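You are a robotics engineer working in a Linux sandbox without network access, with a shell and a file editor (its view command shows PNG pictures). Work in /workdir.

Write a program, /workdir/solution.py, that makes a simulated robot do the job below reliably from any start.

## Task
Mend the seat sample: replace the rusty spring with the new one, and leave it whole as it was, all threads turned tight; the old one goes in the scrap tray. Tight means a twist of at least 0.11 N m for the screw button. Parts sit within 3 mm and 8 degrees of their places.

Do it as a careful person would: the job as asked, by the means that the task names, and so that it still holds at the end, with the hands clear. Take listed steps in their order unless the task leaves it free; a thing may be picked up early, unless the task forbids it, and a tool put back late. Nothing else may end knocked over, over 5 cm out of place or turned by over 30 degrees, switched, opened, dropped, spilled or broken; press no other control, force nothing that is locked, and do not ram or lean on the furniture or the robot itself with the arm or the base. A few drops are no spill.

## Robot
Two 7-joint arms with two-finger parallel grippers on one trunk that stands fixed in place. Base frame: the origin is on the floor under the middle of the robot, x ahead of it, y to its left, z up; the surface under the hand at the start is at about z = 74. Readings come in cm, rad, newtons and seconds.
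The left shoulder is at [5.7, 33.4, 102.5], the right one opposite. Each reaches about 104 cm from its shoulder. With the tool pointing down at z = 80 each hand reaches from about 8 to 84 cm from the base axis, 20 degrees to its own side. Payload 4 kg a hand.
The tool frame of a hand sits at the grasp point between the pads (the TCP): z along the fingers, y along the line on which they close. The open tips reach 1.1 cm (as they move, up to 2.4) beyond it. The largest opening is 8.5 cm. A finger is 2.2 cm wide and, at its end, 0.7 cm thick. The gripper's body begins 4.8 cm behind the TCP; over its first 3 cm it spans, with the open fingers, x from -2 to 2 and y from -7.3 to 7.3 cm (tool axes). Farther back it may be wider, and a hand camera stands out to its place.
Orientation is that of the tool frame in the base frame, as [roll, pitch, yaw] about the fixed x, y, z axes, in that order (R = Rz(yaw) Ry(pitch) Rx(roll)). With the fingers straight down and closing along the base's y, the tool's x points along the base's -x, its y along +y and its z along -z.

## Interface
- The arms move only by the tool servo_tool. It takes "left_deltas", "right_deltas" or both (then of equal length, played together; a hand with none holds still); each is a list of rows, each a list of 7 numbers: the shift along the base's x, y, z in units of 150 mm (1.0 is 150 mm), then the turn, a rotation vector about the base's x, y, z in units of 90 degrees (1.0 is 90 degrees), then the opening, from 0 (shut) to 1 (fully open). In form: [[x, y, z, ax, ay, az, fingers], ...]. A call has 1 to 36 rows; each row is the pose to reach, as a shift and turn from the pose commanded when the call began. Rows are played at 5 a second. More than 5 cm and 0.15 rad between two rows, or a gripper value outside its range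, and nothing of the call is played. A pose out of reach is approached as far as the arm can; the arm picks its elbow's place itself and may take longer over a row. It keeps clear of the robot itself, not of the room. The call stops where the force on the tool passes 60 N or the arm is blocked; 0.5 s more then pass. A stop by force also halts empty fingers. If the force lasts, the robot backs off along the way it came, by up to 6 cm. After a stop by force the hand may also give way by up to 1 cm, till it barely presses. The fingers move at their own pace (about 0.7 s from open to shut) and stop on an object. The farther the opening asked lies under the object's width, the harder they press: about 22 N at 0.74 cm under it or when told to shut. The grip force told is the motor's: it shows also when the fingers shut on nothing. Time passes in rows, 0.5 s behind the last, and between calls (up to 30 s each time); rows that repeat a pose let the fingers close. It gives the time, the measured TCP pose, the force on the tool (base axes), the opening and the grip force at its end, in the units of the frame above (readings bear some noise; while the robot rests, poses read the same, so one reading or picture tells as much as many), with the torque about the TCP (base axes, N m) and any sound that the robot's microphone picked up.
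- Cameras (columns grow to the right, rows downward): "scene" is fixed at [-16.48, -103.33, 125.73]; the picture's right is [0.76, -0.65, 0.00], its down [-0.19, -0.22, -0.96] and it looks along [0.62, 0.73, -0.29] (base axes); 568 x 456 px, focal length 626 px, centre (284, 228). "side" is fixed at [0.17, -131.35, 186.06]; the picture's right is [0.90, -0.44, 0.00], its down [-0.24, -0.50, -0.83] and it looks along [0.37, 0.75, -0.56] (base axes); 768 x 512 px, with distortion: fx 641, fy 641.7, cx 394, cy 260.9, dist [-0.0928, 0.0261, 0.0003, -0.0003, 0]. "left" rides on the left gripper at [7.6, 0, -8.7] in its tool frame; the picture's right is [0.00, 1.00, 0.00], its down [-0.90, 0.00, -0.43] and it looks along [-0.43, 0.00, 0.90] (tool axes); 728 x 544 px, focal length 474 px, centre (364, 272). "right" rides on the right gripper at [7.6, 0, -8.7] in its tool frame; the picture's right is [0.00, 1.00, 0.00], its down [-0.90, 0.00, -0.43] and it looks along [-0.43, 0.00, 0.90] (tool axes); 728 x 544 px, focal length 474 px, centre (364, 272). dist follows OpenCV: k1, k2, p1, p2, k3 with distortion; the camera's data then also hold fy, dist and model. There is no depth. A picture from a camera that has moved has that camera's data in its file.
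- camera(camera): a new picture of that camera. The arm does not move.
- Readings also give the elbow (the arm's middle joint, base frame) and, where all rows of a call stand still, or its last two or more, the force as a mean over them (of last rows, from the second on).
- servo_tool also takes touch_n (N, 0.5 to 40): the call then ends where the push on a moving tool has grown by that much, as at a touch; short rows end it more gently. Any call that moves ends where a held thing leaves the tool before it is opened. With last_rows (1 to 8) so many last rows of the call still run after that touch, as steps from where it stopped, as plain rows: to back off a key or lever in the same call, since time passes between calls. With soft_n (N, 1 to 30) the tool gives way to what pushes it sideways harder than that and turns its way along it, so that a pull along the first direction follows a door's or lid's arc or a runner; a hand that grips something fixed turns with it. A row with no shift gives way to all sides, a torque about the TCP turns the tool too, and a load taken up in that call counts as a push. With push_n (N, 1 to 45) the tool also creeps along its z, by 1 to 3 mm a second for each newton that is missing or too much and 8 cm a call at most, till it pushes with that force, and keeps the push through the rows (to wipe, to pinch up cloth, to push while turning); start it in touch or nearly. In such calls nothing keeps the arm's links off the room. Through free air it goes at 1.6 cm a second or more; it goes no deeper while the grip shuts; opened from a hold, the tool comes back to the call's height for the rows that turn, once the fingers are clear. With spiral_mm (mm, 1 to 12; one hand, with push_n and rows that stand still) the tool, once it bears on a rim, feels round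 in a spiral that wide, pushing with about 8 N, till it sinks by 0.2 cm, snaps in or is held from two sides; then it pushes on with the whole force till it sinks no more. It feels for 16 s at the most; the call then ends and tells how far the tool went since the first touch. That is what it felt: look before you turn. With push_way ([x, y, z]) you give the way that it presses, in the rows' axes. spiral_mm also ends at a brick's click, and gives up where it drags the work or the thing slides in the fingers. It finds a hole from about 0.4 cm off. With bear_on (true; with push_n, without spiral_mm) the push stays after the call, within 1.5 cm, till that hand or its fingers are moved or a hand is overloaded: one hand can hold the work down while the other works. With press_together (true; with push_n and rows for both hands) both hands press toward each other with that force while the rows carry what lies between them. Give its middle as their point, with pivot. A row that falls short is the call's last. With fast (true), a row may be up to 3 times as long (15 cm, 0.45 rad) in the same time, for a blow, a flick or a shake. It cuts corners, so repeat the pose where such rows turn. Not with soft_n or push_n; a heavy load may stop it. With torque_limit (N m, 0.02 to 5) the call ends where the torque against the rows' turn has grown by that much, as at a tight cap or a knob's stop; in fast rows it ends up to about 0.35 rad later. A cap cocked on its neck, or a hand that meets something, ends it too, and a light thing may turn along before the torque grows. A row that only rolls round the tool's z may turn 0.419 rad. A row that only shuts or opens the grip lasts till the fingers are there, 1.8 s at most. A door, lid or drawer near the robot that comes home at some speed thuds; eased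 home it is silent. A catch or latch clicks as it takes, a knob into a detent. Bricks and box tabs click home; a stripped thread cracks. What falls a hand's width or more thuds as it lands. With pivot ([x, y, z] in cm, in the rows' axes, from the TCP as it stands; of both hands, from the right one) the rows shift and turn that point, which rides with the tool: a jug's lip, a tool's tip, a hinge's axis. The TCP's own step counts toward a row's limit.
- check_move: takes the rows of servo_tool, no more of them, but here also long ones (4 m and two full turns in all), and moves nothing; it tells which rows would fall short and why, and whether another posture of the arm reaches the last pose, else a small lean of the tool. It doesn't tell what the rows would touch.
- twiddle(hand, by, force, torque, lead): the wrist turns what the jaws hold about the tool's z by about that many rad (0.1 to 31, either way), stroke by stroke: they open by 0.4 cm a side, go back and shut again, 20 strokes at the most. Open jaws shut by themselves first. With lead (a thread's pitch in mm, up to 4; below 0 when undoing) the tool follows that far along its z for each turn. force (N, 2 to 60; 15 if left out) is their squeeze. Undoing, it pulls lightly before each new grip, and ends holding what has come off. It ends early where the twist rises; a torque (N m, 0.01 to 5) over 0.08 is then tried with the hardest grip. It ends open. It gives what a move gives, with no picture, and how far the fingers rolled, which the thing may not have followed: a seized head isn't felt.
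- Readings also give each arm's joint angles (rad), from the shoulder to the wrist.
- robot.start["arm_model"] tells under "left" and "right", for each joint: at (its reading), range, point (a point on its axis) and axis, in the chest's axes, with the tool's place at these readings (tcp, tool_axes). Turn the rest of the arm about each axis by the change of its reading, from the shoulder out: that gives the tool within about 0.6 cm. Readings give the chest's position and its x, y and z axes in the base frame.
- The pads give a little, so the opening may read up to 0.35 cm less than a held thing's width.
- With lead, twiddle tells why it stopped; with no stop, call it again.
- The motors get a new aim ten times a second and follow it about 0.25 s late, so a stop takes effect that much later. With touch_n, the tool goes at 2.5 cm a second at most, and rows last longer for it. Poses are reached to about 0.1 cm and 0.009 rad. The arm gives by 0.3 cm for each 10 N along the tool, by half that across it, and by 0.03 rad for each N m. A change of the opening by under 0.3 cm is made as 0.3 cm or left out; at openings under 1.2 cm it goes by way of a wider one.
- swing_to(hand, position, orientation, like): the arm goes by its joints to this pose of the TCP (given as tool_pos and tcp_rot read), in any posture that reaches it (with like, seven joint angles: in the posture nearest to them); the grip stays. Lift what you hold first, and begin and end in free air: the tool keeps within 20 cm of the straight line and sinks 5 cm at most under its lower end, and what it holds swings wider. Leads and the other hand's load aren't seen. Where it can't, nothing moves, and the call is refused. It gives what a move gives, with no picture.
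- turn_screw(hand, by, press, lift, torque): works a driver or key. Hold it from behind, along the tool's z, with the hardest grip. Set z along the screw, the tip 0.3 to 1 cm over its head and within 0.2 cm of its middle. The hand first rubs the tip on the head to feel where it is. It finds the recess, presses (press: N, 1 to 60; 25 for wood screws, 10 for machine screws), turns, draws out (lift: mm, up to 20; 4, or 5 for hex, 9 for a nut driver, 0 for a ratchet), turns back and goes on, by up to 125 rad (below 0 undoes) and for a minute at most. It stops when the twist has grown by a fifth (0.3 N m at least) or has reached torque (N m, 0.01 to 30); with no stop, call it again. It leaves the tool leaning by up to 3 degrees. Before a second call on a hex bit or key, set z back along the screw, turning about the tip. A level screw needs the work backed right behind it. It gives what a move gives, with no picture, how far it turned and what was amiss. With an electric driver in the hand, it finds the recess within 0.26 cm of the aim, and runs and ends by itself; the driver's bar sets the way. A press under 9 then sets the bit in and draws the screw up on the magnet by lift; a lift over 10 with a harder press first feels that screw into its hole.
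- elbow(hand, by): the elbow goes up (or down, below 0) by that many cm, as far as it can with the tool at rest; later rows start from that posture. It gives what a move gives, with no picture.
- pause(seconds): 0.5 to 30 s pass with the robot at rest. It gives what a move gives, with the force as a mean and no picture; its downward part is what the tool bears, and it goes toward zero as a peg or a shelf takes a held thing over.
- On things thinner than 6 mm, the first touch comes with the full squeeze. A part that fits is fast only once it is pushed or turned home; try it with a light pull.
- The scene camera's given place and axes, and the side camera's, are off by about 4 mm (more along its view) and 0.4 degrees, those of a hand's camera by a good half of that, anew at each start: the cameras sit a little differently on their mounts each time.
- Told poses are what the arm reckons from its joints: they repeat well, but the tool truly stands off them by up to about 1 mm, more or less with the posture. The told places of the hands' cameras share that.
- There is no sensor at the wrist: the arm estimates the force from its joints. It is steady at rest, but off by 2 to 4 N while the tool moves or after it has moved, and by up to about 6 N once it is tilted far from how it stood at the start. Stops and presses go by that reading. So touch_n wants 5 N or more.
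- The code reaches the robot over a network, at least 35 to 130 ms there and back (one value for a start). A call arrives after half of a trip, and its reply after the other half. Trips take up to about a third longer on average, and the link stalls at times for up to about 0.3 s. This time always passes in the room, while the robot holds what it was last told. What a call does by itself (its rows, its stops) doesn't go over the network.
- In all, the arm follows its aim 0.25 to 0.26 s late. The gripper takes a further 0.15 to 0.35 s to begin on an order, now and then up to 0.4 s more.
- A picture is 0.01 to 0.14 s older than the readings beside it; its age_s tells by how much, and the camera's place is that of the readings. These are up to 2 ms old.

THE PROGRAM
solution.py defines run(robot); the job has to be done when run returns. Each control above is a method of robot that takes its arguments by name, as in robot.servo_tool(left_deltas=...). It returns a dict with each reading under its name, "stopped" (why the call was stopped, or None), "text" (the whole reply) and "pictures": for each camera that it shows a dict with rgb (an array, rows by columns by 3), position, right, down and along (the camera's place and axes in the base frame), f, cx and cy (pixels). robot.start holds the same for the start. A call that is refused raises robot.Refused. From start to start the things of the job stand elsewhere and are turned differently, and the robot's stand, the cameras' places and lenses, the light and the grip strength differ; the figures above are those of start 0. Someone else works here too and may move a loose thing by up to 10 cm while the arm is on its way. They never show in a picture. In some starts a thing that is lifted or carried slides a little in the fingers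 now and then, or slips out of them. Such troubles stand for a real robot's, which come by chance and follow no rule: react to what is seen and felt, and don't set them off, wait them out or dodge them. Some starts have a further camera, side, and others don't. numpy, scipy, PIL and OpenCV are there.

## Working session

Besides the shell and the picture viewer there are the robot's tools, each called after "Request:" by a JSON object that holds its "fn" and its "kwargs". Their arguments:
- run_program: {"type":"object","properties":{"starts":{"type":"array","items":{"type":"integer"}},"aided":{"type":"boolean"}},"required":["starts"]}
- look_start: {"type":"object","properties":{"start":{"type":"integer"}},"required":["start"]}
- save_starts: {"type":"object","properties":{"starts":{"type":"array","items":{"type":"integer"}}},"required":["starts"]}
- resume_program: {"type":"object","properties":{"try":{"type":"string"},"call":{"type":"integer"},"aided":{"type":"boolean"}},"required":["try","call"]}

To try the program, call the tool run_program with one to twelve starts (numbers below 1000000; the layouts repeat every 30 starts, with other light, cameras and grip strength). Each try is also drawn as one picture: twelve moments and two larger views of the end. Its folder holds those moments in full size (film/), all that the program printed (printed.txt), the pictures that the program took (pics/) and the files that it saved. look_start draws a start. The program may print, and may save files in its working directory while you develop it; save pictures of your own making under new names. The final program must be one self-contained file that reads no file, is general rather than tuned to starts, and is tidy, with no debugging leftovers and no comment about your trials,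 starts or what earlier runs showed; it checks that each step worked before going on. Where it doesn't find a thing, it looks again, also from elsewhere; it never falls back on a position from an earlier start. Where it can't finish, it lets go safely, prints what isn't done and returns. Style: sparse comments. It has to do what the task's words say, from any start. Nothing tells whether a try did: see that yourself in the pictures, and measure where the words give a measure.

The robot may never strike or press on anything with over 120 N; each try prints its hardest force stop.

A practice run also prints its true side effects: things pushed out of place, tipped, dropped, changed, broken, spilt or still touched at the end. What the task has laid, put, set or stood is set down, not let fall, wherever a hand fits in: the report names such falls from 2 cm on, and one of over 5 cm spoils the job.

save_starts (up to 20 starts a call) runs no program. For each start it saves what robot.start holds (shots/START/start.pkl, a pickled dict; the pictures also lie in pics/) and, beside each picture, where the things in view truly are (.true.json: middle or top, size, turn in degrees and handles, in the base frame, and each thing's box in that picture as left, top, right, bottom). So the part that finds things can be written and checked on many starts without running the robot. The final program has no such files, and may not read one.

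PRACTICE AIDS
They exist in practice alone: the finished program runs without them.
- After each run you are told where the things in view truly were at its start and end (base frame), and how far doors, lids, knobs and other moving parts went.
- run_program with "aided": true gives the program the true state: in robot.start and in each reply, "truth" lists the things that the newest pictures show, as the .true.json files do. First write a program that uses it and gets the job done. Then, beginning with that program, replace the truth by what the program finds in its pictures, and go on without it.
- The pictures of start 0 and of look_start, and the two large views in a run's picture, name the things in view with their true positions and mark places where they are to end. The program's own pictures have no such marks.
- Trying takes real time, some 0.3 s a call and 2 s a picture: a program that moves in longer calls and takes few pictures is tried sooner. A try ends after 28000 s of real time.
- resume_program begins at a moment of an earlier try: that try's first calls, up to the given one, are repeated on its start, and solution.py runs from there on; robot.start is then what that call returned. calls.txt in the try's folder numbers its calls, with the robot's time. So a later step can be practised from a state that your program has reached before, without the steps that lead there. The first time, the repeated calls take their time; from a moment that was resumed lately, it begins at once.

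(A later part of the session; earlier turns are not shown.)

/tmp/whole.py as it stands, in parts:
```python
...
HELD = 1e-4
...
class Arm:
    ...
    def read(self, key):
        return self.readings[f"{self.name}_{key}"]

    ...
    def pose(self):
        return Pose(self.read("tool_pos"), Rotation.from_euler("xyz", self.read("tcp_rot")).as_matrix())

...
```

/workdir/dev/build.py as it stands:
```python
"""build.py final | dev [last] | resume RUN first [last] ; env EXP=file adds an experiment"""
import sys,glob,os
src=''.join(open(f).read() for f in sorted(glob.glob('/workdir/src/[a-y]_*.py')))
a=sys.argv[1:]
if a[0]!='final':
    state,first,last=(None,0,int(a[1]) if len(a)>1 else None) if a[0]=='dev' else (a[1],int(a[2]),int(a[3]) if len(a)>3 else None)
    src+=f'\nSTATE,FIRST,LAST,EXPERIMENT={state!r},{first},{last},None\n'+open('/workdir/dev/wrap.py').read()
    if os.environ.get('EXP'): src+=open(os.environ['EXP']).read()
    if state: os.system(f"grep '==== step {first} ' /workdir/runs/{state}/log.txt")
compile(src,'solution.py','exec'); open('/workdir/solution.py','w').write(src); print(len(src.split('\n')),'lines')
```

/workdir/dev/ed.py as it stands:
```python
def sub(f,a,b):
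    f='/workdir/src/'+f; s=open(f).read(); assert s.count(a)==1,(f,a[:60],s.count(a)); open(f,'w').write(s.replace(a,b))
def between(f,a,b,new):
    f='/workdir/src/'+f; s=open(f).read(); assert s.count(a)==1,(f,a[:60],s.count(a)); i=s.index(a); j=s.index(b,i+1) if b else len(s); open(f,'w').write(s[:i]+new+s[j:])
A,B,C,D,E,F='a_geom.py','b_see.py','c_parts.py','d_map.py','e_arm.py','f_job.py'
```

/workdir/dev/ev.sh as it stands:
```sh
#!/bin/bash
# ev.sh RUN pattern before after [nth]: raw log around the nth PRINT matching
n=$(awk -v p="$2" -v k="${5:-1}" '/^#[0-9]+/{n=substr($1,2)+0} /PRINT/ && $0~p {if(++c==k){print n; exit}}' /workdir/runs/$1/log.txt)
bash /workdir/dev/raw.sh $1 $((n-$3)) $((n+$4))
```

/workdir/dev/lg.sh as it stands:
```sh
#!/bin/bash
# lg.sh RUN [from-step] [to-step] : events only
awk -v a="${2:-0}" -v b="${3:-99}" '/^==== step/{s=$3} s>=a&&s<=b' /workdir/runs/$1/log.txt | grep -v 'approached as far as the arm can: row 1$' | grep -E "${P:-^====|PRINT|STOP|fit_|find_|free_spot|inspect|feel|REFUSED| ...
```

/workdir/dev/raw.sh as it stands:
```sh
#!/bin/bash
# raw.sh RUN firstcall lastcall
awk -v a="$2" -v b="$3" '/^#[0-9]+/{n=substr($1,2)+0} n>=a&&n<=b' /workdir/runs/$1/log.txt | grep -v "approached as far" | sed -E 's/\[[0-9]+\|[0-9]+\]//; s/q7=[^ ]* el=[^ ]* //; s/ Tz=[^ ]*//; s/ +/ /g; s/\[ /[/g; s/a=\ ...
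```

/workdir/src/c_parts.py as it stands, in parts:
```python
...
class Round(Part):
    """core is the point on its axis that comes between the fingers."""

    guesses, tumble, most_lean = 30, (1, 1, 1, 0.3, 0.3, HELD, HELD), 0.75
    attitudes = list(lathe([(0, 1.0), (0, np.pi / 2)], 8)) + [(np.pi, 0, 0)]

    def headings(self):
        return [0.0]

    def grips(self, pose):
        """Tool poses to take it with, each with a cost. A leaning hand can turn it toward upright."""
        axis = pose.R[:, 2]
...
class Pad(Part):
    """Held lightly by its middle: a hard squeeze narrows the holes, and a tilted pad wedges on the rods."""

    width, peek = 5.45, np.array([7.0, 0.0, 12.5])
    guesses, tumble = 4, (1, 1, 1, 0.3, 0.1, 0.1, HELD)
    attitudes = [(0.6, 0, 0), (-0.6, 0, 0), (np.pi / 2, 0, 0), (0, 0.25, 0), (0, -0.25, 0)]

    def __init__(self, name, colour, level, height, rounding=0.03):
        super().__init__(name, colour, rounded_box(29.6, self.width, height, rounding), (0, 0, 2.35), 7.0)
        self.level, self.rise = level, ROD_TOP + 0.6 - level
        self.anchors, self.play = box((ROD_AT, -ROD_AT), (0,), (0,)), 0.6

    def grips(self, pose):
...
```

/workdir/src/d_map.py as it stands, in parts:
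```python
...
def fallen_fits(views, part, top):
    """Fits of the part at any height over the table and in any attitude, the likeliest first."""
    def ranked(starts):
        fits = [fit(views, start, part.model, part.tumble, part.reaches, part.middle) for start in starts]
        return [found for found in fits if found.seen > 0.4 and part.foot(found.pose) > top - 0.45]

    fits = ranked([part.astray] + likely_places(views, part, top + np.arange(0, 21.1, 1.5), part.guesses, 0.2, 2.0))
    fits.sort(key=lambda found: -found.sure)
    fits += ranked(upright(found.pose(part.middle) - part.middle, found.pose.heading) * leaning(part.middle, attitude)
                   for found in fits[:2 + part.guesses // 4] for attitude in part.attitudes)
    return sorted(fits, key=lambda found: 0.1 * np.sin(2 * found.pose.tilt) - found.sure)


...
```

```bash
cd /workdir && cat > /tmp/e8.py <<'EOF'
exec(open('/workdir/dev/ed.py').read())
sub(D,'0.1 * np.sin(2 * found.pose.tilt)','part.slant_doubt * np.sin(2 * found.pose.tilt)')
sub(C,'guesses, tumble, most_lean = 30, (1, 1, 1, 0.3, 0.3, HELD, HELD), 0.75','guesses, tumble, slant_doubt, most_lean = 30, (1, 1, 1, 0.3, 0.3, HELD, HELD), 0.1, 0.75')
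sub(C,'guesses, tumble = 4, (1, 1, 1, 0.3, 0.1, 0.1, HELD)','guesses, tumble, slant_doubt = 4, (1, 1, 1, 0.3, 0.1, 0.1, HELD), 0.0')
EOF
python3 /tmp/e8.py; EXP=dev/x5.py python3 dev/build.py dev && timeout 400 python3 dev/mock.py 1 2>&1 | tail -12 | cut -c1-200; grep -E "DROP|Error" /tmp/mock/log.txt
```

```text
1883 lines
mock done 1207 1106
PRINT DROP cover pad [47.    7.   90.44]
```

Request:
{"fn": "run_program", "kwargs": {"starts": [5,6,8,28,101,118,2,13], "aided": true}}

```text
start 5: the program ran to its end; ended at 1525 s after 990 calls; force stops 0; side effects: none; picture: runs/028_start5/film.png
truly, at the start (base frame, cm): frame block middle [65.5, 31.3, 77.9], turned -90.0 degrees; frame block middle [65.5, 5.7, 77.9], turned -90.0 degrees; seat slat middle [65.5, 18.5, 80.1], turned -90.0 degrees; spring middle [65.5, 26.6, 83.2], turned -90.0 degrees; spring middle [54.4, 43.7, 77.0], turned 71.0 degrees; spring middle [65.5, 15.8, 83.2], turned -90.0 degrees; spring middle [65.5, 10.4, 83.2], turned -90.0 degrees; edge foam block middle [65.5, 31.3, 83.2], turned -90.0 degrees; edge foam block middle [65.5, 5.7, 83.2], turned -90.0 degrees; felt pad middle [65.5, 18.5, 86.8], turned -90.0 degrees; firm foam pad middle [65.5, 18.5, 88.3], turned -90.0 degrees; soft foam pad middle [65.5, 18.5, 90.0], turned -90.0 degrees; cover pad middle [65.5, 18.5, 91.7], turned -90.0 degrees; screw button middle [65.5, 31.3, 93.4], turned -90.0 degrees; screw button middle [65.5, 5.7, 93.4], turned -90.0 degrees; rusty spring middle [65.5, 21.2, 83.2], turned -90.0 degrees
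truly, at the end (base frame, cm): frame block middle [65.5, 31.3, 77.9], turned -90.0 degrees; frame block middle [65.5, 5.7, 77.9], turned -90.0 degrees; seat slat middle [65.5, 18.5, 80.1], turned -90.0 degrees; spring middle [65.5, 26.7, 83.1], turned -90.0 degrees; spring middle [65.4, 21.2, 83.1], turned 70.0 degrees; spring middle [65.5, 15.7, 83.1], turned -91.0 degrees; spring middle [65.5, 10.4, 83.1], turned -90.0 degrees; edge foam block middle [65.4, 31.3, 83.1], turned -90.0 degrees; edge foam block middle [65.5, 5.7, 83.1], turned -90.0 degrees; felt pad middle [65.5, 18.4, 86.7], turned -90.0 degrees; firm foam pad middle [65.4, 18.5, 88.2], turned -90.0 degrees; soft foam pad middle [65.4, 18.6, 89.9], turned -90.0 degrees; cover pad middle [65.4, 18.5, 91.6], turned -90.0 degrees; screw button middle [65.5, 31.3, 93.4], turned -42.0 degrees; screw button middle [65.5, 5.7, 93.4], turned 122.0 degrees; rusty spring middle [54.0, -6.1, 76.9], turned -173.0 degrees
Trying to take off the soft foam pad: the soft foam pad is not in the hand
Trying to take off the firm foam pad: the firm foam pad sticks on the rods
Trying to scrap the rusty spring: the rusty spring is not in the hand
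Trying to put back the firm foam pad: the firm foam pad is not in the hand
Trying to screw on the left button: the left button is not in the hand

start 6: the program ran to its end; ended at 1574 s after 1045 calls; force stops 0; side effects: none; picture: runs/028_start6/film.png
truly, at the start (base frame, cm): frame block middle [65.5, 31.3, 77.9], turned -90.0 degrees; frame block middle [65.5, 5.7, 77.9], turned -90.0 degrees; seat slat middle [65.5, 18.5, 80.1], turned -90.0 degrees; spring middle [65.5, 26.6, 83.2], turned -90.0 degrees; spring middle [76.0, 30.4, 77.0], turned 16.0 degrees; spring middle [65.5, 15.8, 83.2], turned -90.0 degrees; spring middle [65.5, 10.4, 83.2], turned -90.0 degrees; edge foam block middle [65.5, 31.3, 83.2], turned -90.0 degrees; edge foam block middle [65.5, 5.7, 83.2], turned -90.0 degrees; felt pad middle [65.5, 18.5, 86.8], turned -90.0 degrees; firm foam pad middle [65.5, 18.5, 88.3], turned -90.0 degrees; soft foam pad middle [65.5, 18.5, 90.0], turned -90.0 degrees; cover pad middle [65.5, 18.5, 91.7], turned -90.0 degrees; screw button middle [65.5, 31.3, 93.4], turned -90.0 degrees; screw button middle [65.5, 5.7, 93.4], turned -90.0 degrees; rusty spring middle [65.5, 21.2, 83.2], turned -90.0 degrees
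truly, at the end (base frame, cm): frame block middle [65.5, 31.3, 77.9], turned -90.0 degrees; frame block middle [65.4, 5.7, 77.9], turned -90.0 degrees; seat slat middle [65.5, 18.5, 80.1], turned -90.0 degrees; spring middle [65.5, 26.6, 83.1], turned -90.0 degrees; spring middle [65.5, 21.2, 83.1], turned -15.0 degrees; spring middle [65.5, 15.8, 83.1], turned -90.0 degrees; spring middle [65.5, 10.4, 83.1], turned -90.0 degrees; edge foam block middle [65.6, 31.3, 83.1], turned -90.0 degrees; edge foam block middle [65.5, 5.7, 83.1], turned -90.0 degrees; felt pad middle [65.5, 18.5, 86.7], turned -90.0 degrees; firm foam pad middle [65.5, 18.6, 88.2], turned -90.0 degrees; soft foam pad middle [65.5, 18.6, 89.9], turned -90.0 degrees; cover pad middle [65.5, 18.6, 91.6], turned -90.0 degrees; screw button middle [65.5, 31.3, 93.4], turned -16.0 degrees; screw button middle [65.5, 5.7, 93.4], turned 128.0 degrees; rusty spring middle [53.4, -8.5, 77.4], turned -91.0 degrees
Trying to take off the cover pad: the cover pad is not in the hand
Trying to take off the felt pad: the felt pad is not in the hand
Trying to scrap the rusty spring: the rusty spring is not in the hand
Trying to put back the soft foam pad: the soft foam pad sticks on the rods
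Trying to put back the soft foam pad: the soft foam pad sticks on the rods

start 8: the program ran to its end; ended at 1306 s after 852 calls; force stops 0; side effects: none; picture: runs/028_start8/film.png
truly, at the start (base frame, cm): frame block middle [55.5, 26.3, 77.9], turned -90.0 degrees; frame block middle [55.5, 0.7, 77.9], turned -90.0 degrees; seat slat middle [55.5, 13.5, 80.1], turned -90.0 degrees; spring middle [55.5, 21.6, 83.2], turned -90.0 degrees; spring middle [43.5, 40.0, 77.0], turned 77.0 degrees; spring middle [55.5, 10.8, 83.2], turned -90.0 degrees; spring middle [55.5, 5.4, 83.2], turned -90.0 degrees; edge foam block middle [55.5, 26.3, 83.2], turned -90.0 degrees; edge foam block middle [55.5, 0.7, 83.2], turned -90.0 degrees; felt pad middle [55.5, 13.5, 86.8], turned -90.0 degrees; firm foam pad middle [55.5, 13.5, 88.3], turned -90.0 degrees; soft foam pad middle [55.5, 13.5, 90.0], turned -90.0 degrees; cover pad middle [55.5, 13.5, 91.7], turned -90.0 degrees; screw button middle [55.5, 26.3, 93.4], turned -90.0 degrees; screw button middle [55.5, 0.7, 93.4], turned -90.0 degrees; rusty spring middle [55.5, 16.2, 83.2], turned -90.0 degrees
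truly, at the end (base frame, cm): frame block middle [55.5, 26.3, 77.9], turned -90.0 degrees; frame block middle [55.5, 0.7, 77.9], turned -90.0 degrees; seat slat middle [55.5, 13.5, 80.1], turned -90.0 degrees; spring middle [55.5, 21.6, 83.1], turned -90.0 degrees; spring middle [55.5, 16.2, 83.1], turned 78.0 degrees; spring middle [55.5, 10.8, 83.1], turned -90.0 degrees; spring middle [55.5, 5.4, 83.1], turned -90.0 degrees; edge foam block middle [55.4, 26.3, 83.1], turned -90.0 degrees; edge foam block middle [55.5, 0.7, 83.1], turned -90.0 degrees; felt pad middle [55.5, 13.4, 86.7], turned -90.0 degrees; firm foam pad middle [55.5, 13.5, 88.2], turned -90.0 degrees; soft foam pad middle [55.5, 13.6, 89.9], turned -90.0 degrees; cover pad middle [55.5, 13.5, 91.6], turned -90.0 degrees; screw button middle [55.5, 26.3, 93.4], turned 45.0 degrees; screw button middle [55.5, 0.7, 93.4], turned 140.0 degrees; rusty spring middle [43.7, -13.5, 77.4], turned -90.0 degrees
Trying to put back the soft foam pad: the soft foam pad is not in the hand
Trying to screw on the left button: the left button is not in the hand

start 28: the program ran to its end; ended at 2557 s after 1525 calls; force stops 0; side effects: none; picture: runs/028_start28/film.png
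truly, at the start (base frame, cm): frame block middle [60.5, 31.3, 77.9], turned -90.0 degrees; frame block middle [60.5, 5.7, 77.9], turned -90.0 degrees; seat slat middle [60.5, 18.5, 80.1], turned -90.0 degrees; spring middle [60.5, 26.6, 83.2], turned -90.0 degrees; spring middle [52.0, 41.1, 77.0], turned -50.0 degrees; spring middle [60.5, 15.8, 83.2], turned -90.0 degrees; spring middle [60.5, 10.4, 83.2], turned -90.0 degrees; edge foam block middle [60.5, 31.3, 83.2], turned -90.0 degrees; edge foam block middle [60.5, 5.7, 83.2], turned -90.0 degrees; felt pad middle [60.5, 18.5, 86.8], turned -90.0 degrees; firm foam pad middle [60.5, 18.5, 88.3], turned -90.0 degrees; soft foam pad middle [60.5, 18.5, 90.0], turned -90.0 degrees; cover pad middle [60.5, 18.5, 91.7], turned -90.0 degrees; screw button middle [60.5, 31.3, 93.4], turned -90.0 degrees; screw button middle [60.5, 5.7, 93.4], turned -90.0 degrees; rusty spring middle [60.5, 21.2, 83.2], turned -90.0 degrees
truly, at the end (base frame, cm): frame block middle [60.5, 31.3, 77.9], turned -90.0 degrees; frame block middle [60.5, 5.7, 77.9], turned -90.0 degrees; seat slat middle [60.5, 18.5, 80.1], turned -90.0 degrees; spring middle [60.5, 26.6, 83.2], turned -90.0 degrees; spring middle [63.0, 45.0, 76.5], turned 30.0 degrees; spring middle [60.5, 15.8, 83.2], turned -90.0 degrees; spring middle [60.5, 10.4, 83.2], turned -90.0 degrees; edge foam block middle [60.5, 31.3, 83.2], turned -90.0 degrees; edge foam block middle [60.6, 5.7, 83.2], turned -90.0 degrees; felt pad middle [47.3, 18.0, 79.8], turned -89.0 degrees; firm foam pad middle [47.3, 18.1, 78.3], turned -90.0 degrees; soft foam pad middle [47.2, 18.2, 76.6], turned -90.0 degrees; cover pad middle [47.1, 18.2, 74.9], turned -89.0 degrees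; screw button middle [45.0, 48.0, 74.9], turned -12.0 degrees; screw button middle [61.0, -7.0, 74.9], turned 43.0 degrees; rusty spring middle [48.4, -8.6, 77.4], turned -90.0 degrees
Trying to take off the cover pad: the cover pad is not in the hand
Trying to take off the firm foam pad: the firm foam pad sticks on the rods and slips in the fingers
Trying to take off the felt pad: the felt pad sticks on the rods and slips in the fingers
Trying to fit the new spring: the new spring is not in the hand
Trying to fit the new spring: the new spring lies where no hand can take it
Trying to fit the new spring: the new spring has got away
Trying to fit the new spring: the new spring has got away
Trying to fit the new spring: the new spring has got away
Trying to fit the new spring: the new spring has got away
Trying to fit the new spring: the new spring has got away
Trying to fit the new spring: the new spring has got away
Not done: fit the new spring; put back the felt pad; put back the firm foam pad; put back the soft foam pad; put back the cover pad; screw on the left button; screw on the right button

start 101: the program ran to its end; ended at 1537 s after 981 calls; force stops 0; side effects: none; picture: runs/028_start101/film.png
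truly, at the start (base frame, cm): frame block middle [60.5, 26.3, 77.9], turned -90.0 degrees; frame block middle [60.5, 0.7, 77.9], turned -90.0 degrees; seat slat middle [60.5, 13.5, 80.1], turned -90.0 degrees; spring middle [60.5, 21.6, 83.2], turned -90.0 degrees; spring middle [43.9, 27.8, 77.0], turned 84.0 degrees; spring middle [60.5, 10.8, 83.2], turned -90.0 degrees; spring middle [60.5, 5.4, 83.2], turned -90.0 degrees; edge foam block middle [60.5, 26.3, 83.2], turned -90.0 degrees; edge foam block middle [60.5, 0.7, 83.2], turned -90.0 degrees; felt pad middle [60.5, 13.5, 86.8], turned -90.0 degrees; firm foam pad middle [60.5, 13.5, 88.3], turned -90.0 degrees; soft foam pad middle [60.5, 13.5, 90.0], turned -90.0 degrees; cover pad middle [60.5, 13.5, 91.7], turned -90.0 degrees; screw button middle [60.5, 26.3, 93.4], turned -90.0 degrees; screw button middle [60.5, 0.7, 93.4], turned -90.0 degrees; rusty spring middle [60.5, 16.2, 83.2], turned -90.0 degrees
truly, at the end (base frame, cm): frame block middle [60.5, 26.3, 77.9], turned -90.0 degrees; frame block middle [60.5, 0.7, 77.9], turned -90.0 degrees; seat slat middle [60.5, 13.5, 80.1], turned -90.0 degrees; spring middle [60.5, 21.7, 83.1], turned -89.0 degrees; spring middle [60.5, 16.2, 83.1], turned 84.0 degrees; spring middle [60.5, 10.7, 83.1], turned -90.0 degrees; spring middle [60.5, 5.4, 83.1], turned -90.0 degrees; edge foam block middle [60.5, 26.3, 83.1], turned -90.0 degrees; edge foam block middle [60.5, 0.7, 83.1], turned -90.0 degrees; felt pad middle [60.5, 13.4, 86.7], turned -90.0 degrees; firm foam pad middle [60.5, 13.5, 88.2], turned -90.0 degrees; soft foam pad middle [60.5, 13.6, 89.9], turned -90.0 degrees; cover pad middle [60.4, 13.6, 91.6], turned -90.0 degrees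; screw button middle [60.5, 26.3, 93.4], turned -63.0 degrees; screw button middle [60.5, 0.7, 93.4], turned 85.0 degrees; rusty spring middle [48.8, -13.6, 77.4], turned -90.0 degrees
Trying to take off the right button: the right button is not in the hand
Trying to take off the soft foam pad: the soft foam pad sticks on the rods
Trying to fit the new spring: the new spring is not in the hand
Trying to put back the firm foam pad: the firm foam pad is not in the hand

start 118: the program ran to its end; ended at 1650 s after 1027 calls; force stops 0; side effects: none; picture: runs/028_start118/film.png
truly, at the start (base frame, cm): frame block middle [60.5, 31.3, 77.9], turned -90.0 degrees; frame block middle [60.5, 5.7, 77.9], turned -90.0 degrees; seat slat middle [60.5, 18.5, 80.1], turned -90.0 degrees; spring middle [60.5, 26.6, 83.2], turned -90.0 degrees; spring middle [52.0, 41.1, 77.0], turned -50.0 degrees; spring middle [60.5, 15.8, 83.2], turned -90.0 degrees; spring middle [60.5, 10.4, 83.2], turned -90.0 degrees; edge foam block middle [60.5, 31.3, 83.2], turned -90.0 degrees; edge foam block middle [60.5, 5.7, 83.2], turned -90.0 degrees; felt pad middle [60.5, 18.5, 86.8], turned -90.0 degrees; firm foam pad middle [60.5, 18.5, 88.3], turned -90.0 degrees; soft foam pad middle [60.5, 18.5, 90.0], turned -90.0 degrees; cover pad middle [60.5, 18.5, 91.7], turned -90.0 degrees; screw button middle [60.5, 31.3, 93.4], turned -90.0 degrees; screw button middle [60.5, 5.7, 93.4], turned -90.0 degrees; rusty spring middle [60.5, 21.2, 83.2], turned -90.0 degrees
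truly, at the end (base frame, cm): frame block middle [60.5, 31.3, 77.9], turned -90.0 degrees; frame block middle [60.5, 5.7, 77.9], turned -90.0 degrees; seat slat middle [60.5, 18.5, 80.1], turned -90.0 degrees; spring middle [60.6, 26.6, 83.1], turned -89.0 degrees; spring middle [60.5, 21.2, 83.1], turned -60.0 degrees; spring middle [60.5, 15.8, 83.1], turned -90.0 degrees; spring middle [60.5, 10.4, 83.1], turned -90.0 degrees; edge foam block middle [60.5, 31.4, 83.1], turned -90.0 degrees; edge foam block middle [60.5, 5.8, 83.1], turned -90.0 degrees; felt pad middle [60.5, 18.6, 86.7], turned -90.0 degrees; firm foam pad middle [60.5, 18.5, 88.2], turned -90.0 degrees; soft foam pad middle [60.5, 18.6, 89.9], turned -90.0 degrees; cover pad middle [60.5, 18.5, 91.6], turned -90.0 degrees; screw button middle [60.5, 31.3, 93.4], turned -21.0 degrees; screw button middle [60.5, 5.7, 93.4], turned 125.0 degrees; rusty spring middle [48.1, -13.2, 77.4], turned -90.0 degrees
Trying to take off the soft foam pad: the soft foam pad is not in the hand
Trying to take off the soft foam pad: the left hand met something on its way
Trying to take off the soft foam pad: the left hand met something on its way
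Trying to take off the soft foam pad: the left hand met something on its way
Trying to take off the soft foam pad: the left hand met something on its way
Trying to scrap the rusty spring: the rusty spring is not where it was put
Trying to fit the new spring: the new spring is not in the hand

start 2: the program ran to its end; ended at 1610 s after 979 calls; force stops 0; side effects: none; picture: runs/028_start2/film.png
truly, at the start (base frame, cm): frame block middle [55.5, 26.3, 77.9], turned -90.0 degrees; frame block middle [55.5, 0.7, 77.9], turned -90.0 degrees; seat slat middle [55.5, 13.5, 80.1], turned -90.0 degrees; spring middle [55.5, 21.6, 83.2], turned -90.0 degrees; spring middle [40.5, 35.1, 77.0], turned 51.0 degrees; spring middle [55.5, 10.8, 83.2], turned -90.0 degrees; spring middle [55.5, 5.4, 83.2], turned -90.0 degrees; edge foam block middle [55.5, 26.3, 83.2], turned -90.0 degrees; edge foam block middle [55.5, 0.7, 83.2], turned -90.0 degrees; felt pad middle [55.5, 13.5, 86.8], turned -90.0 degrees; firm foam pad middle [55.5, 13.5, 88.3], turned -90.0 degrees; soft foam pad middle [55.5, 13.5, 90.0], turned -90.0 degrees; cover pad middle [55.5, 13.5, 91.7], turned -90.0 degrees; screw button middle [55.5, 26.3, 93.4], turned -90.0 degrees; screw button middle [55.5, 0.7, 93.4], turned -90.0 degrees; rusty spring middle [55.5, 16.2, 83.2], turned -90.0 degrees
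truly, at the end (base frame, cm): frame block middle [55.5, 26.3, 77.9], turned -90.0 degrees; frame block middle [55.5, 0.7, 77.9], turned -90.0 degrees; seat slat middle [55.5, 13.5, 80.1], turned -90.0 degrees; spring middle [55.5, 21.7, 83.1], turned -90.0 degrees; spring middle [55.5, 16.1, 83.1], turned 50.0 degrees; spring middle [55.5, 10.7, 83.1], turned -90.0 degrees; spring middle [55.5, 5.4, 83.1], turned -90.0 degrees; edge foam block middle [55.5, 26.3, 83.1], turned -90.0 degrees; edge foam block middle [55.5, 0.7, 83.1], turned -90.0 degrees; felt pad middle [55.5, 13.5, 86.7], turned -90.0 degrees; firm foam pad middle [55.5, 13.5, 88.2], turned -90.0 degrees; soft foam pad middle [55.5, 13.5, 89.9], turned -90.0 degrees; cover pad middle [55.5, 13.4, 91.6], turned -90.0 degrees; screw button middle [55.5, 26.3, 93.4], turned -87.0 degrees; screw button middle [55.5, 0.7, 93.4], turned 166.0 degrees; rusty spring middle [43.5, -16.6, 76.9], turned -178.0 degrees
Trying to take off the left button: the left button is not in the hand
Trying to take off the cover pad: the cover pad is not in the hand
Trying to take off the firm foam pad: the firm foam pad sticks on the rods
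Trying to take off the firm foam pad: the firm foam pad is not in the hand
Trying to scrap the rusty spring: the rusty spring is not in the hand

start 13: the program ran to its end; ended at 1234 s after 701 calls; force stops 0; side effects: seat spring on the floor; picture: runs/028_start13/film.png
truly, at the start (base frame, cm): frame block middle [55.5, 21.3, 77.9], turned -90.0 degrees; frame block middle [55.5, -4.3, 77.9], turned -90.0 degrees; seat slat middle [55.5, 8.5, 80.1], turned -90.0 degrees; spring middle [55.5, 16.6, 83.2], turned -90.0 degrees; spring middle [37.6, 14.2, 77.0], turned -128.0 degrees; spring middle [55.5, 5.8, 83.2], turned -90.0 degrees; spring middle [55.5, 0.4, 83.2], turned -90.0 degrees; edge foam block middle [55.5, 21.3, 83.2], turned -90.0 degrees; edge foam block middle [55.5, -4.3, 83.2], turned -90.0 degrees; felt pad middle [55.5, 8.5, 86.8], turned -90.0 degrees; firm foam pad middle [55.5, 8.5, 88.3], turned -90.0 degrees; soft foam pad middle [55.5, 8.5, 90.0], turned -90.0 degrees; cover pad middle [55.5, 8.5, 91.7], turned -90.0 degrees; screw button middle [55.5, 21.3, 93.4], turned -90.0 degrees; screw button middle [55.5, -4.3, 93.4], turned -90.0 degrees; rusty spring middle [55.5, 11.2, 83.2], turned -90.0 degrees
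truly, at the end (base frame, cm): frame block middle [55.5, 21.3, 77.9], turned -90.0 degrees; frame block middle [55.5, -4.3, 77.9], turned -90.0 degrees; seat slat middle [55.5, 8.5, 80.1], turned -90.0 degrees; spring middle [55.5, 16.7, 83.2], turned -90.0 degrees; spring middle [59.8, 48.2, 2.5], turned 94.0 degrees; spring middle [55.5, 5.8, 83.2], turned -90.0 degrees; spring middle [55.5, 0.4, 83.2], turned -90.0 degrees; edge foam block middle [55.5, 21.4, 83.2], turned -90.0 degrees; edge foam block middle [55.6, -4.2, 83.2], turned -91.0 degrees; felt pad middle [69.1, 16.8, 79.8], turned -90.0 degrees; firm foam pad middle [69.2, 16.9, 78.3], turned -89.0 degrees; soft foam pad middle [69.1, 16.8, 76.6], turned -89.0 degrees; cover pad middle [69.1, 17.1, 74.9], turned -90.0 degrees; screw button middle [55.0, 34.1, 74.9], turned -5.0 degrees; screw button middle [56.1, -16.9, 74.9], turned -38.0 degrees; rusty spring middle [43.3, -15.8, 76.9], turned 179.0 degrees
Trying to take off the right button: the right button is not in the hand
Trying to take off the cover pad: the cover pad is not in the hand
Trying to take off the soft foam pad: the soft foam pad sticks on the rods
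Trying to scrap the rusty spring: the rusty spring is not in the hand
Trying to fit the new spring: the new spring does not sit right in the hand
Trying to fit the new spring: the new spring is not where it was put
Trying to fit the new spring: the new spring lies where no hand can take it
Trying to fit the new spring: the new spring lies where no hand can take it
Trying to fit the new spring: row 1 steps farther than a row can; nothing moved
Trying to fit the new spring: the new spring is not in the hand
Trying to fit the new spring: the new spring lies where no hand can take it
Trying to fit the new spring: the new spring lies where no hand can take it
Not done: fit the new spring; put back the felt pad; put back the firm foam pad; put back the soft foam pad; put back the cover pad; screw on the left button; screw on the right button
```

```bash
cd /workdir; P='PRINT|sighting|take_stock|best_grip|draw_out|parking|STOP|REFUSED|  T spring' W=150 bash dev/lg.sh 028_start28 8 8 | head -70
```

```text
     best_grip new spring left [ 0.  -0.   3.8] lean=0.00 h=1.6
PRINT DROP new spring [51.98 41.1  99.45]
PRINT Trying to fit the new spring: the new spring is not in the hand
     T spring (62.8, 44.2, 76.5) 44.0 90 73.1
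     sighting new spring n=1 (array([62.8, 44.1, 76.5]), 92, 47)
     sighting new spring n=2 (array([48.1, 29.8, 80.8]), 95, -1)
     take_stock new spring [48.1  29.84 80.82] rel=[11. 12.  7.] tilt=95 h=-1 awry=True fitted=False
     best_grip new spring left None
     best_grip new spring right None
PRINT Trying to fit the new spring: the new spring lies where no hand can take it
     sighting new spring n=1 (array([47.4, 11.7, 83.6]), 6, 0)
     sighting new spring n=2 (array([62.8, 44.3, 76.4]), 88, 41)
     take_stock new spring [62.81 44.31 76.35] rel=[26. -2.  2.] tilt=92 h=41 awry=True fitted=False
     best_grip new spring left [-0.64 -0.64  2.88] lean=0.00 h=-0.8
     parking new spring [64.46 42.47 76.38] h=-60.00 tilt=90.00 awkward=True
     T spring (62.5, 44.7, 76.5) 31.0 90 73.0
     sighting new spring n=1 (array([62.6, 44.5, 76.3]), 87, -60)
     sighting new spring n=2 (array([62.5, 44.7, 76.5]), 89, 121)
     take_stock new spring [62.48 44.66 76.51] rel=[26. -2.  3.] tilt=91 h=121 awry=True fitted=False
     best_grip new spring left [ 0.9  -0.    2.89] lean=0.00 h=-1.0
     parking new spring [64.46 42.47 76.38] h=-60.00 tilt=90.00 awkward=True
     T spring (63.5, 45.3, 76.5) 30.0 90 73.1
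     sighting new spring n=1 (array([63.4, 45.1, 76.3]), 87, -61)
     sighting new spring n=2 (array([63.4, 45.2, 76.6]), 89, 120)
     take_stock new spring [63.39 45.2  76.59] rel=[27. -3.  3.] tilt=91 h=120 awry=True fitted=False
     best_grip new spring left [0.9  0.   2.89] lean=0.00 h=-1.1
     parking new spring [64.46 42.47 76.38] h=-60.00 tilt=90.00 awkward=True
     T spring (63.0, 45.1, 76.5) 30.0 90 73.1
     sighting new spring n=1 (array([63. , 45. , 76.3]), 86, -61)
     sighting new spring n=2 (array([63. , 45.1, 76.6]), 90, -60)
     take_stock new spring [62.99 45.1  76.64] rel=[27. -2.  3.] tilt=90 h=-60 awry=True fitted=False
     best_grip new spring left [ 0.9 -0.   2.9] lean=0.00 h=-1.1
     parking new spring [64.46 42.47 76.38] h=-60.00 tilt=90.00 awkward=True
     T spring (63.0, 45.1, 76.4) 30.0 90 73.0
     sighting new spring n=1 (array([63. , 44.9, 76.3]), 93, 120)
     sighting new spring n=2 (array([63. , 45.1, 76.4]), 88, 120)
     take_stock new spring [63.01 45.06 76.39] rel=[27. -2.  2.] tilt=92 h=120 awry=True fitted=False
     best_grip new spring left [ 0.9  -0.    2.87] lean=0.00 h=-1.0
     parking new spring [64.46 42.47 76.38] h=-60.00 tilt=90.00 awkward=True
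     T spring (63.0, 45.0, 76.5) 30.0 90 73.0
     sighting new spring n=1 (array([63. , 44.9, 76.4]), 87, -60)
     sighting new spring n=2 (array([63. , 45. , 76.6]), 91, -60)
     take_stock new spring [63.01 45.03 76.58] rel=[27. -2.  3.] tilt=91 h=-60 awry=True fitted=False
     best_grip new spring left [-0.9  -0.    2.89] lean=0.00 h=-1.1
     parking new spring [64.46 42.47 76.38] h=-60.00 tilt=90.00 awkward=True
     T spring (63.1, 45.1, 76.4) 30.0 90 73.0
     sighting new spring n=1 (array([63.1, 45. , 76.3]), 93, 120)
     sighting new spring n=2 (array([63. , 45.1, 76.6]), 90, 120)
     take_stock new spring [63.03 45.07 76.56] rel=[27. -3.  3.] tilt=90 h=120 awry=True fitted=False
     best_grip new spring left [ 0.9 -0.   2.9] lean=0.00 h=-1.0
     parking new spring [64.46 42.47 76.38] h=-60.00 tilt=90.00 awkward=True
     T spring (63.0, 45.0, 76.4) 30.0 90 73.0
     sighting new spring n=1 (array([63. , 44.8, 76.3]), 87, -60)
     sighting new spring n=2 (array([63. , 44.9, 76.5]), 89, 120)
     take_stock new spring [62.99 44.93 76.49] rel=[26. -2.  3.] tilt=91 h=120 awry=True fitted=False
     best_grip new spring left [0.9  0.   2.89] lean=0.00 h=-1.0
     parking new spring [64.46 42.47 76.38] h=-60.00 tilt=90.00 awkward=True
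PRINT Trying to fit the new spring: the new spring has got away
     sighting new spring n=1 (array([63.1, 45. , 76.3]), 87, -60)
     sighting new spring n=2 (array([63.1, 45. , 76.5]), 91, 120)
     take_stock new spring [63.06 45.03 76.49] rel=[27. -3.  3.] tilt=91 h=120 awry=True fitted=False
     best_grip new spring left [0.9  0.   2.89] lean=0.00 h=-1.0
     parking new spring [64.46 42.47 76.38] h=-60.00 tilt=90.00 awkward=True
     sighting new spring n=1 (array([63. , 44.9, 76.2]), 87, -60)
     sighting new spring n=2 (array([63. , 45. , 76.6]), 90, -60)
     take_stock new spring [63.   45.04 76.57] rel=[27. -2.  3.] tilt=90 h=-60 awry=True fitted=False
     best_grip new spring left [-0.9   0.    2.89] lean=0.00 h=-1.0
     parking new spring [64.46 42.47 76.38] h=-60.00 tilt=90.00 awkward=True
     sighting new spring n=1 (array([63. , 44.8, 76.3]), 87, -60)
     sighting new spring n=2 (array([62.9, 45.1, 76.5]), 91, 120)
```

```bash
cd /workdir && P='PRINT|take_stock|best_grip|draw_out|parking|STOP|REFUSED|  T spring' W=150 bash dev/lg.sh 028_start13 8 8 | head -60
```

```text
     best_grip new spring left [-0.  -0.   3.8] lean=0.00 h=1.6
PRINT DROP new spring [37.58 14.19 99.51]
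     T spring (59.8, 48.2, 2.5) 94.0 90 -0.9
PRINT Trying to fit the new spring: the new spring does not sit right in the hand
     parking new spring [42.   11.   73.96] h=90.00 tilt=0.00 awkward=False
PRINT Trying to fit the new spring: the new spring is not where it was put
     take_stock new spring [70.36  4.5  78.19] rel=[ -4. -15.   4.] tilt=99 h=-1 awry=True fitted=False
     best_grip new spring left None
     best_grip new spring right None
PRINT Trying to fit the new spring: the new spring lies where no hand can take it
     take_stock new spring [59.56 14.63 78.08] rel=[ 6. -4.  4.] tilt=0 h=0 awry=True fitted=False
     best_grip new spring left None
     best_grip new spring right None
PRINT Trying to fit the new spring: the new spring lies where no hand can take it
     take_stock new spring [52.21  1.08 86.44] rel=[-7.  3. 12.] tilt=75 h=-5 awry=True fitted=False
     best_grip new spring left [ 0.48 -0.01  3.66] lean=0.75 h=3.0
     parking new spring [42.    4.   73.96] h=-90.00 tilt=0.00 awkward=True
REFUSED servo_tool row 1 steps farther than a row can; nothing moved
PRINT Trying to fit the new spring: row 1 steps farther than a row can; nothing moved
     take_stock new spring [51.58 15.72 86.95] rel=[ 7.  4. 13.] tilt=74 h=-7 awry=True fitted=False
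     best_grip new spring left [0.46 0.04 3.67] lean=0.75 h=-2.9
PRINT Trying to fit the new spring: the new spring is not in the hand
     take_stock new spring [55.89  3.17 79.43] rel=[-5. -0.  5.] tilt=85 h=10 awry=True fitted=False
     best_grip new spring left None
     best_grip new spring right None
PRINT Trying to fit the new spring: the new spring lies where no hand can take it
     take_stock new spring [60.2  16.9  78.74] rel=[ 8. -5.  5.] tilt=0 h=0 awry=True fitted=False
     best_grip new spring left [0.33 0.   3.74] lean=0.37 h=0.0
     parking new spring [42.   23.   73.96] h=30.00 tilt=0.00 awkward=True
     take_stock new spring [55.68  3.29 79.42] rel=[-5. -0.  5.] tilt=90 h=5 awry=True fitted=False
     best_grip new spring left None
     best_grip new spring right None
PRINT Trying to fit the new spring: the new spring lies where no hand can take it
PRINT Not done: fit the new spring; put back the felt pad; put back the firm foam pad; put back the soft foam pad; put back the cover pad; screw on th
```

```bash
cd /workdir && bash dev/ev.sh 028_start13 "DROP new" 2 6 | head -24; bash dev/ev.sh 028_start13 "row 1 steps" 3 1 | head -12; echo; P='PRINT|take_stock|best_grip|draw_out|parking|STOP|REFUSED|  T soft' W=170 bash dev/lg.sh 028_start118 4 4 | head -40
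```

```text
#503 l n=5 d=[0. 0. 2.] o=4.2 {t12.0} -> [37.54 14.28 79.61] h=1.57 F=[0.7, -1.5, -0.7] w=4.89 gf=32.1 
#504 l n=6 d=[-0.06 0.06 19.75] o=4.2 -> [37.54 14.29 99.44] h=1.57 F=[1.2, -1.0, -0.7] w=4.89 gf=31.8 
#505 l n=19 d=[0 0 0] o=5.9 -> [37.58 14.19 99.51] h=1.57 F=[0.1, -1.0, -1.0] w=5.95 gf=0.0 
 ~ heard: thud, thud
PRINT DROP new spring [37.58 14.19 99.51]
#506 l n=3 d=[0. 0. 0.] o=4.2 -> [37.48 14.26 99.46] h=1.57 F=[0.8, -1.1, -1.4] w=4.24 gf=0.1 
#507 l n=6 d=[17.94 -3.02 -0.04] o=4.2 -> [55.41 11.27 99.36] h=1.57 F=[-0.6, -1.2, -1.2] w=4.24 gf=0.1 
#508 l n=3 d=[0.03 -0.02 -8.62] o=4.2 -> [55.47 11.19 90.8 ] h=1.57 F=[0.3, -1.8, 0.0] w=4.24 gf=0.1 
 T spring (59.8, 48.2, 2.5) 94.0 90 -0.9
 fit_held new spring hold=[0.01 -0. 3.8 ] rot=[-0. -0. -0.] world=[55.46 11.2 87. ] h=90.01 tilt=0.03 m=0.04 s=0.41
 fit_held new spring hold=[0.35 -0. 3.62] rot=[-0. -0. -0.] world=[55.47 11.54 87.18] h=90.01 tilt=0.03 m=0.03 s=0.43
 fit_held new spring hold=[-1.75 0.05 3.65] rot=[-0.82 -7.34 0. ] world=[55.51 9.44 87.15] h=89.96 tilt=7.39 m=0.29 s=0.32
 fit_held new spring hold=[1.7 0. 3.66] rot=[-0. -0. 0.] world=[55.47 12.89 87.14] h=90.01 tilt=0.03 m=0.13 s=0.60
 fit_held new spring hold=[-1.7 0.01 3.77] rot=[-0. -0. 0.] world=[55.48 9.49 87.03] h=90.01 tilt=0.03 m=0.28 s=0.33
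 fit_held new spring hold=[-1.08 0. 3.63] rot=[-0. -17.19 0. ] world=[55.47 10.11 87.17] h=90.02 tilt=17.19 m=0.06 s=0.41
 fit_held new spring hold=[0.91 0. 3.69] rot=[-0. 17.19 -0. ] world=[55.47 12.1 87.11] h=90.00 tilt=17.19 m=0.04 s=0.52
 fit_held new spring hold=[0.03 -1.52 3.36] rot=[31.51 -0. 0. ] world=[53.95 11.21 87.44] h=90.01 tilt=31.55 m=0.05 s=0.50
 fit_held new spring hold=[-1.29 -1.09 3.35] rot=[22.28 -22.28 0. ] world=[54.37 9.9 87.45] h=94.58 tilt=31.54 m=0.07 s=0.51
 fit_held new spring hold=[-1.32 0.01 3.54] rot=[-0. -31.51 0. ] world=[55.48 9.87 87.26] h=90.03 tilt=31.51 m=0.12 s=0.54
 fit_held new spring hold=[-1.17 1.07 3.32] rot=[-22.28 -22.28 -0. ] world=[56.54 10.02 87.48] h=85.47 tilt=31.49 m=0.05 s=0.50
 fit_held new spring hold=[-0.06 1.55 3.39] rot=[-31.51 -0. -0. ] world=[57.02 11.13 87.4 ] h=90.01 tilt=31.48 m=0.06 s=0.50
 fit_held new spring hold=[0.95 1.06 3.32] rot=[-22.28 22.28 -0. ] world=[56.52 12.14 87.48] h=94.55 tilt=31.49 m=0.08 s=0.49
 fit_held new spring hold=[1.36 0. 3.19] rot=[-0. 31.51 -0. ] world=[55.47 12.55 87.61] h=89.99 tilt=31.51 m=0.03 s=0.54
 fit_held new spring hold=[1. -1.02 3.25] rot=[22.28 22.28 0. ] world=[54.44 12.19 87.55] h=85.45 tilt=31.54 m=0.07 s=0.50
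#602 l n=5 d=[-0.06 0.01 10. ] a=[0.56 0. 0. ] o=6.8 -> [41.93 4.51 94.35] h=-1.57 F=[1.1, -1.7, -2.1] w=6.84 gf=0.0 
#603 l n=2 d=[0. 0.01 5.08] o=6.8 -> [41.96 4.52 99.53] h=-1.57 F=[0.8, -1.5, -2.2] w=6.84 gf=0.1 
#604 l n=23 d=[0.04 4.85 6.62] a=[0.01 0. 2.78] o=6.8 -> [41.9 7.96 103.98] h=0.35 F=[0.2, -1.2, -1.3] w=6.84 gf=0.0 
#605 l elbow {'by': 30} -> [41.9 7.98 103.99] h=0.35 F=[0.2, -1.4, -1.4] w=6.84 gf=0.0 
REFUSED servo_tool row 1 steps farther than a row can; nothing moved
PRINT Trying to fit the new spring: row 1 steps farther than a row can; nothing moved
#606 l n=10 d=[0.08 2.04 2.98] a=[0. 0. 1.22] o=6.8 -> [41.95 8.08 104.01] h=0.36 F=[-0.1, -1.2, -1.3] w=6.84 gf=0.0 

     T soft foam pad (60.5, 18.6, 90.5) -90.0 0 89.7
     T soft foam pad (60.5, 18.6, 90.8) -90.0 0 90.0
     T soft foam pad (60.5, 18.6, 91.7) -90.0 0 90.8
     T soft foam pad (60.5, 18.6, 92.5) -90.0 0 91.5
     T soft foam pad (60.5, 18.6, 93.3) -90.0 2 92.0
     T soft foam pad (60.5, 18.5, 93.3) -90.0 1 92.3
     T soft foam pad (60.4, 18.6, 94.1) -90.0 2 92.7
     T soft foam pad (60.4, 18.6, 94.1) -90.0 1 93.1
     T soft foam pad (60.5, 18.6, 95.0) -90.0 1 93.9
     parking soft foam pad [47.08 18.03 75.76] h=90.03 tilt=0.00 awkward=False
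PRINT DROP soft foam pad [50.41 18.12 99.38]
PRINT Trying to take off the soft foam pad: the soft foam pad is not in the hand
     T soft foam pad (50.5, 17.5, 76.3) -90.0 36 74.0
     take_stock soft foam pad [50.45 17.41 76.21] rel=[-1. 10.  2.] tilt=36 h=90 awry=True fitted=False
     best_grip soft foam pad left None
     best_grip soft foam pad right None
#277[489|995] l n=23 d=[ 0.03 -0.01 -4.5 ] a=[-0. -0. -0.] o=0.0 {'touch_n': 5} -> [50.56  2.69 79.86] h=1.58 q7=-2.23 el=-0 F=[-0.2, 0.2, 1.4] Tz=-0.03 w=0.0 gf=31.6 STO
     draw_out soft foam pad
     T soft foam pad (51.6, 15.6, 75.8) -90.0 24 74.0
     take_stock soft foam pad [51.73 15.56 75.71] rel=[-3.  9.  2.] tilt=22 h=90 awry=True fitted=False
     best_grip soft foam pad left None
     best_grip soft foam pad right None
#297[532|1041] l n=23 d=[-0.    0.01 -4.51] a=[-0. -0.  0.] o=0.0 {'touch_n': 5} -> [51.03  2.25 79.1 ] h=1.56 q7=-1.90 el=7 F=[-0.5, 0.8, 1.6] Tz=0.01 w=0.0 gf=32.0 STOP
     draw_out soft foam pad
     T soft foam pad (52.1, 8.5, 75.8) -90.0 22 74.0
     take_stock soft foam pad [52.08  8.65 75.91] rel=[-10.   8.   2.] tilt=22 h=90 awry=True fitted=False
     best_grip soft foam pad left [-13.3    0.03   2.42] lean=0.38 h=1.6
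#316[571|1081] l n=10 d=[-1.71  0.   -4.3 ] a=[-0. -0.  0.] o=7.0 {'touch_n': 12.0} -> [54.18 -4.69 81.31] h=1.56 q7=-2.02 el=9 F=[-1.4, 0.2, 4.2] Tz=0.09 w=7.0 gf=0.1 ST
#317[572|1086] l n=9 d=[-1.52  0.04 -3.89] a=[-0.02  0.01  0.01] o=7.0 {'touch_n': 12.0} -> [53.39 -5.06 79.92] h=1.55 q7=-2.01 el=8 F=[-0.3, -1.7, 1.3] Tz=0.03 w=7.0 gf=
PRINT Trying to take off the soft foam pad: the left hand met something on its way
     take_stock soft foam pad [52.06  8.59 75.9 ] rel=[-10.   8.   2.] tilt=22 h=90 awry=True fitted=False
     best_grip soft foam pad left [-13.3    0.03   2.42] lean=0.39 h=1.6
#334[606|1125] l n=10 d=[-1.73 -0.   -4.28] a=[-0.  0. -0.] o=7.0 {'touch_n': 12.0} -> [54.02 -4.81 80.94] h=1.56 q7=-2.01 el=9 F=[-1.1, -2.3, 1.7] Tz=-0.02 w=7.0 gf=0.2 
#335[608|1129] l n=8 d=[-1.37  0.1  -3.53] a=[-0.01  0.01  0.01] o=7.0 {'touch_n': 12.0} -> [53.23 -5.1  79.5 ] h=1.55 q7=-2.02 el=8 F=[0.2, -1.7, 1.9] Tz=-0.1 w=7.0 gf=0
PRINT Trying to take off the soft foam pad: the left hand met something on its way
     take_stock soft foam pad [52.06  8.64 76.03] rel=[-10.   8.   2.] tilt=23 h=90 awry=True fitted=False
     best_grip soft foam pad left [-13.3    0.03   2.42] lean=0.39 h=1.6
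#352[642|1161] l n=10 d=[-1.77 -0.03 -4.28] a=[-0.  0. -0.] o=7.0 {'touch_n': 12.0} -> [54.16 -4.69 81.36] h=1.56 q7=-2.02 el=9 F=[-0.3, 0.2, 3.1] Tz=0.05 w=7.0 gf=0.0 ST
#353[644|1168] l n=9 d=[-1.5   0.03 -3.82] a=[-0.02  0.01  0.01] o=7.0 {'touch_n': 12.0} -> [52.86 -5.31 79.05] h=1.55 q7=-2.00 el=7 F=[-0.6, -1.0, -0.5] Tz=0.12 w=7.0 gf
PRINT Trying to take off the soft foam pad: the left hand met something on its way
```

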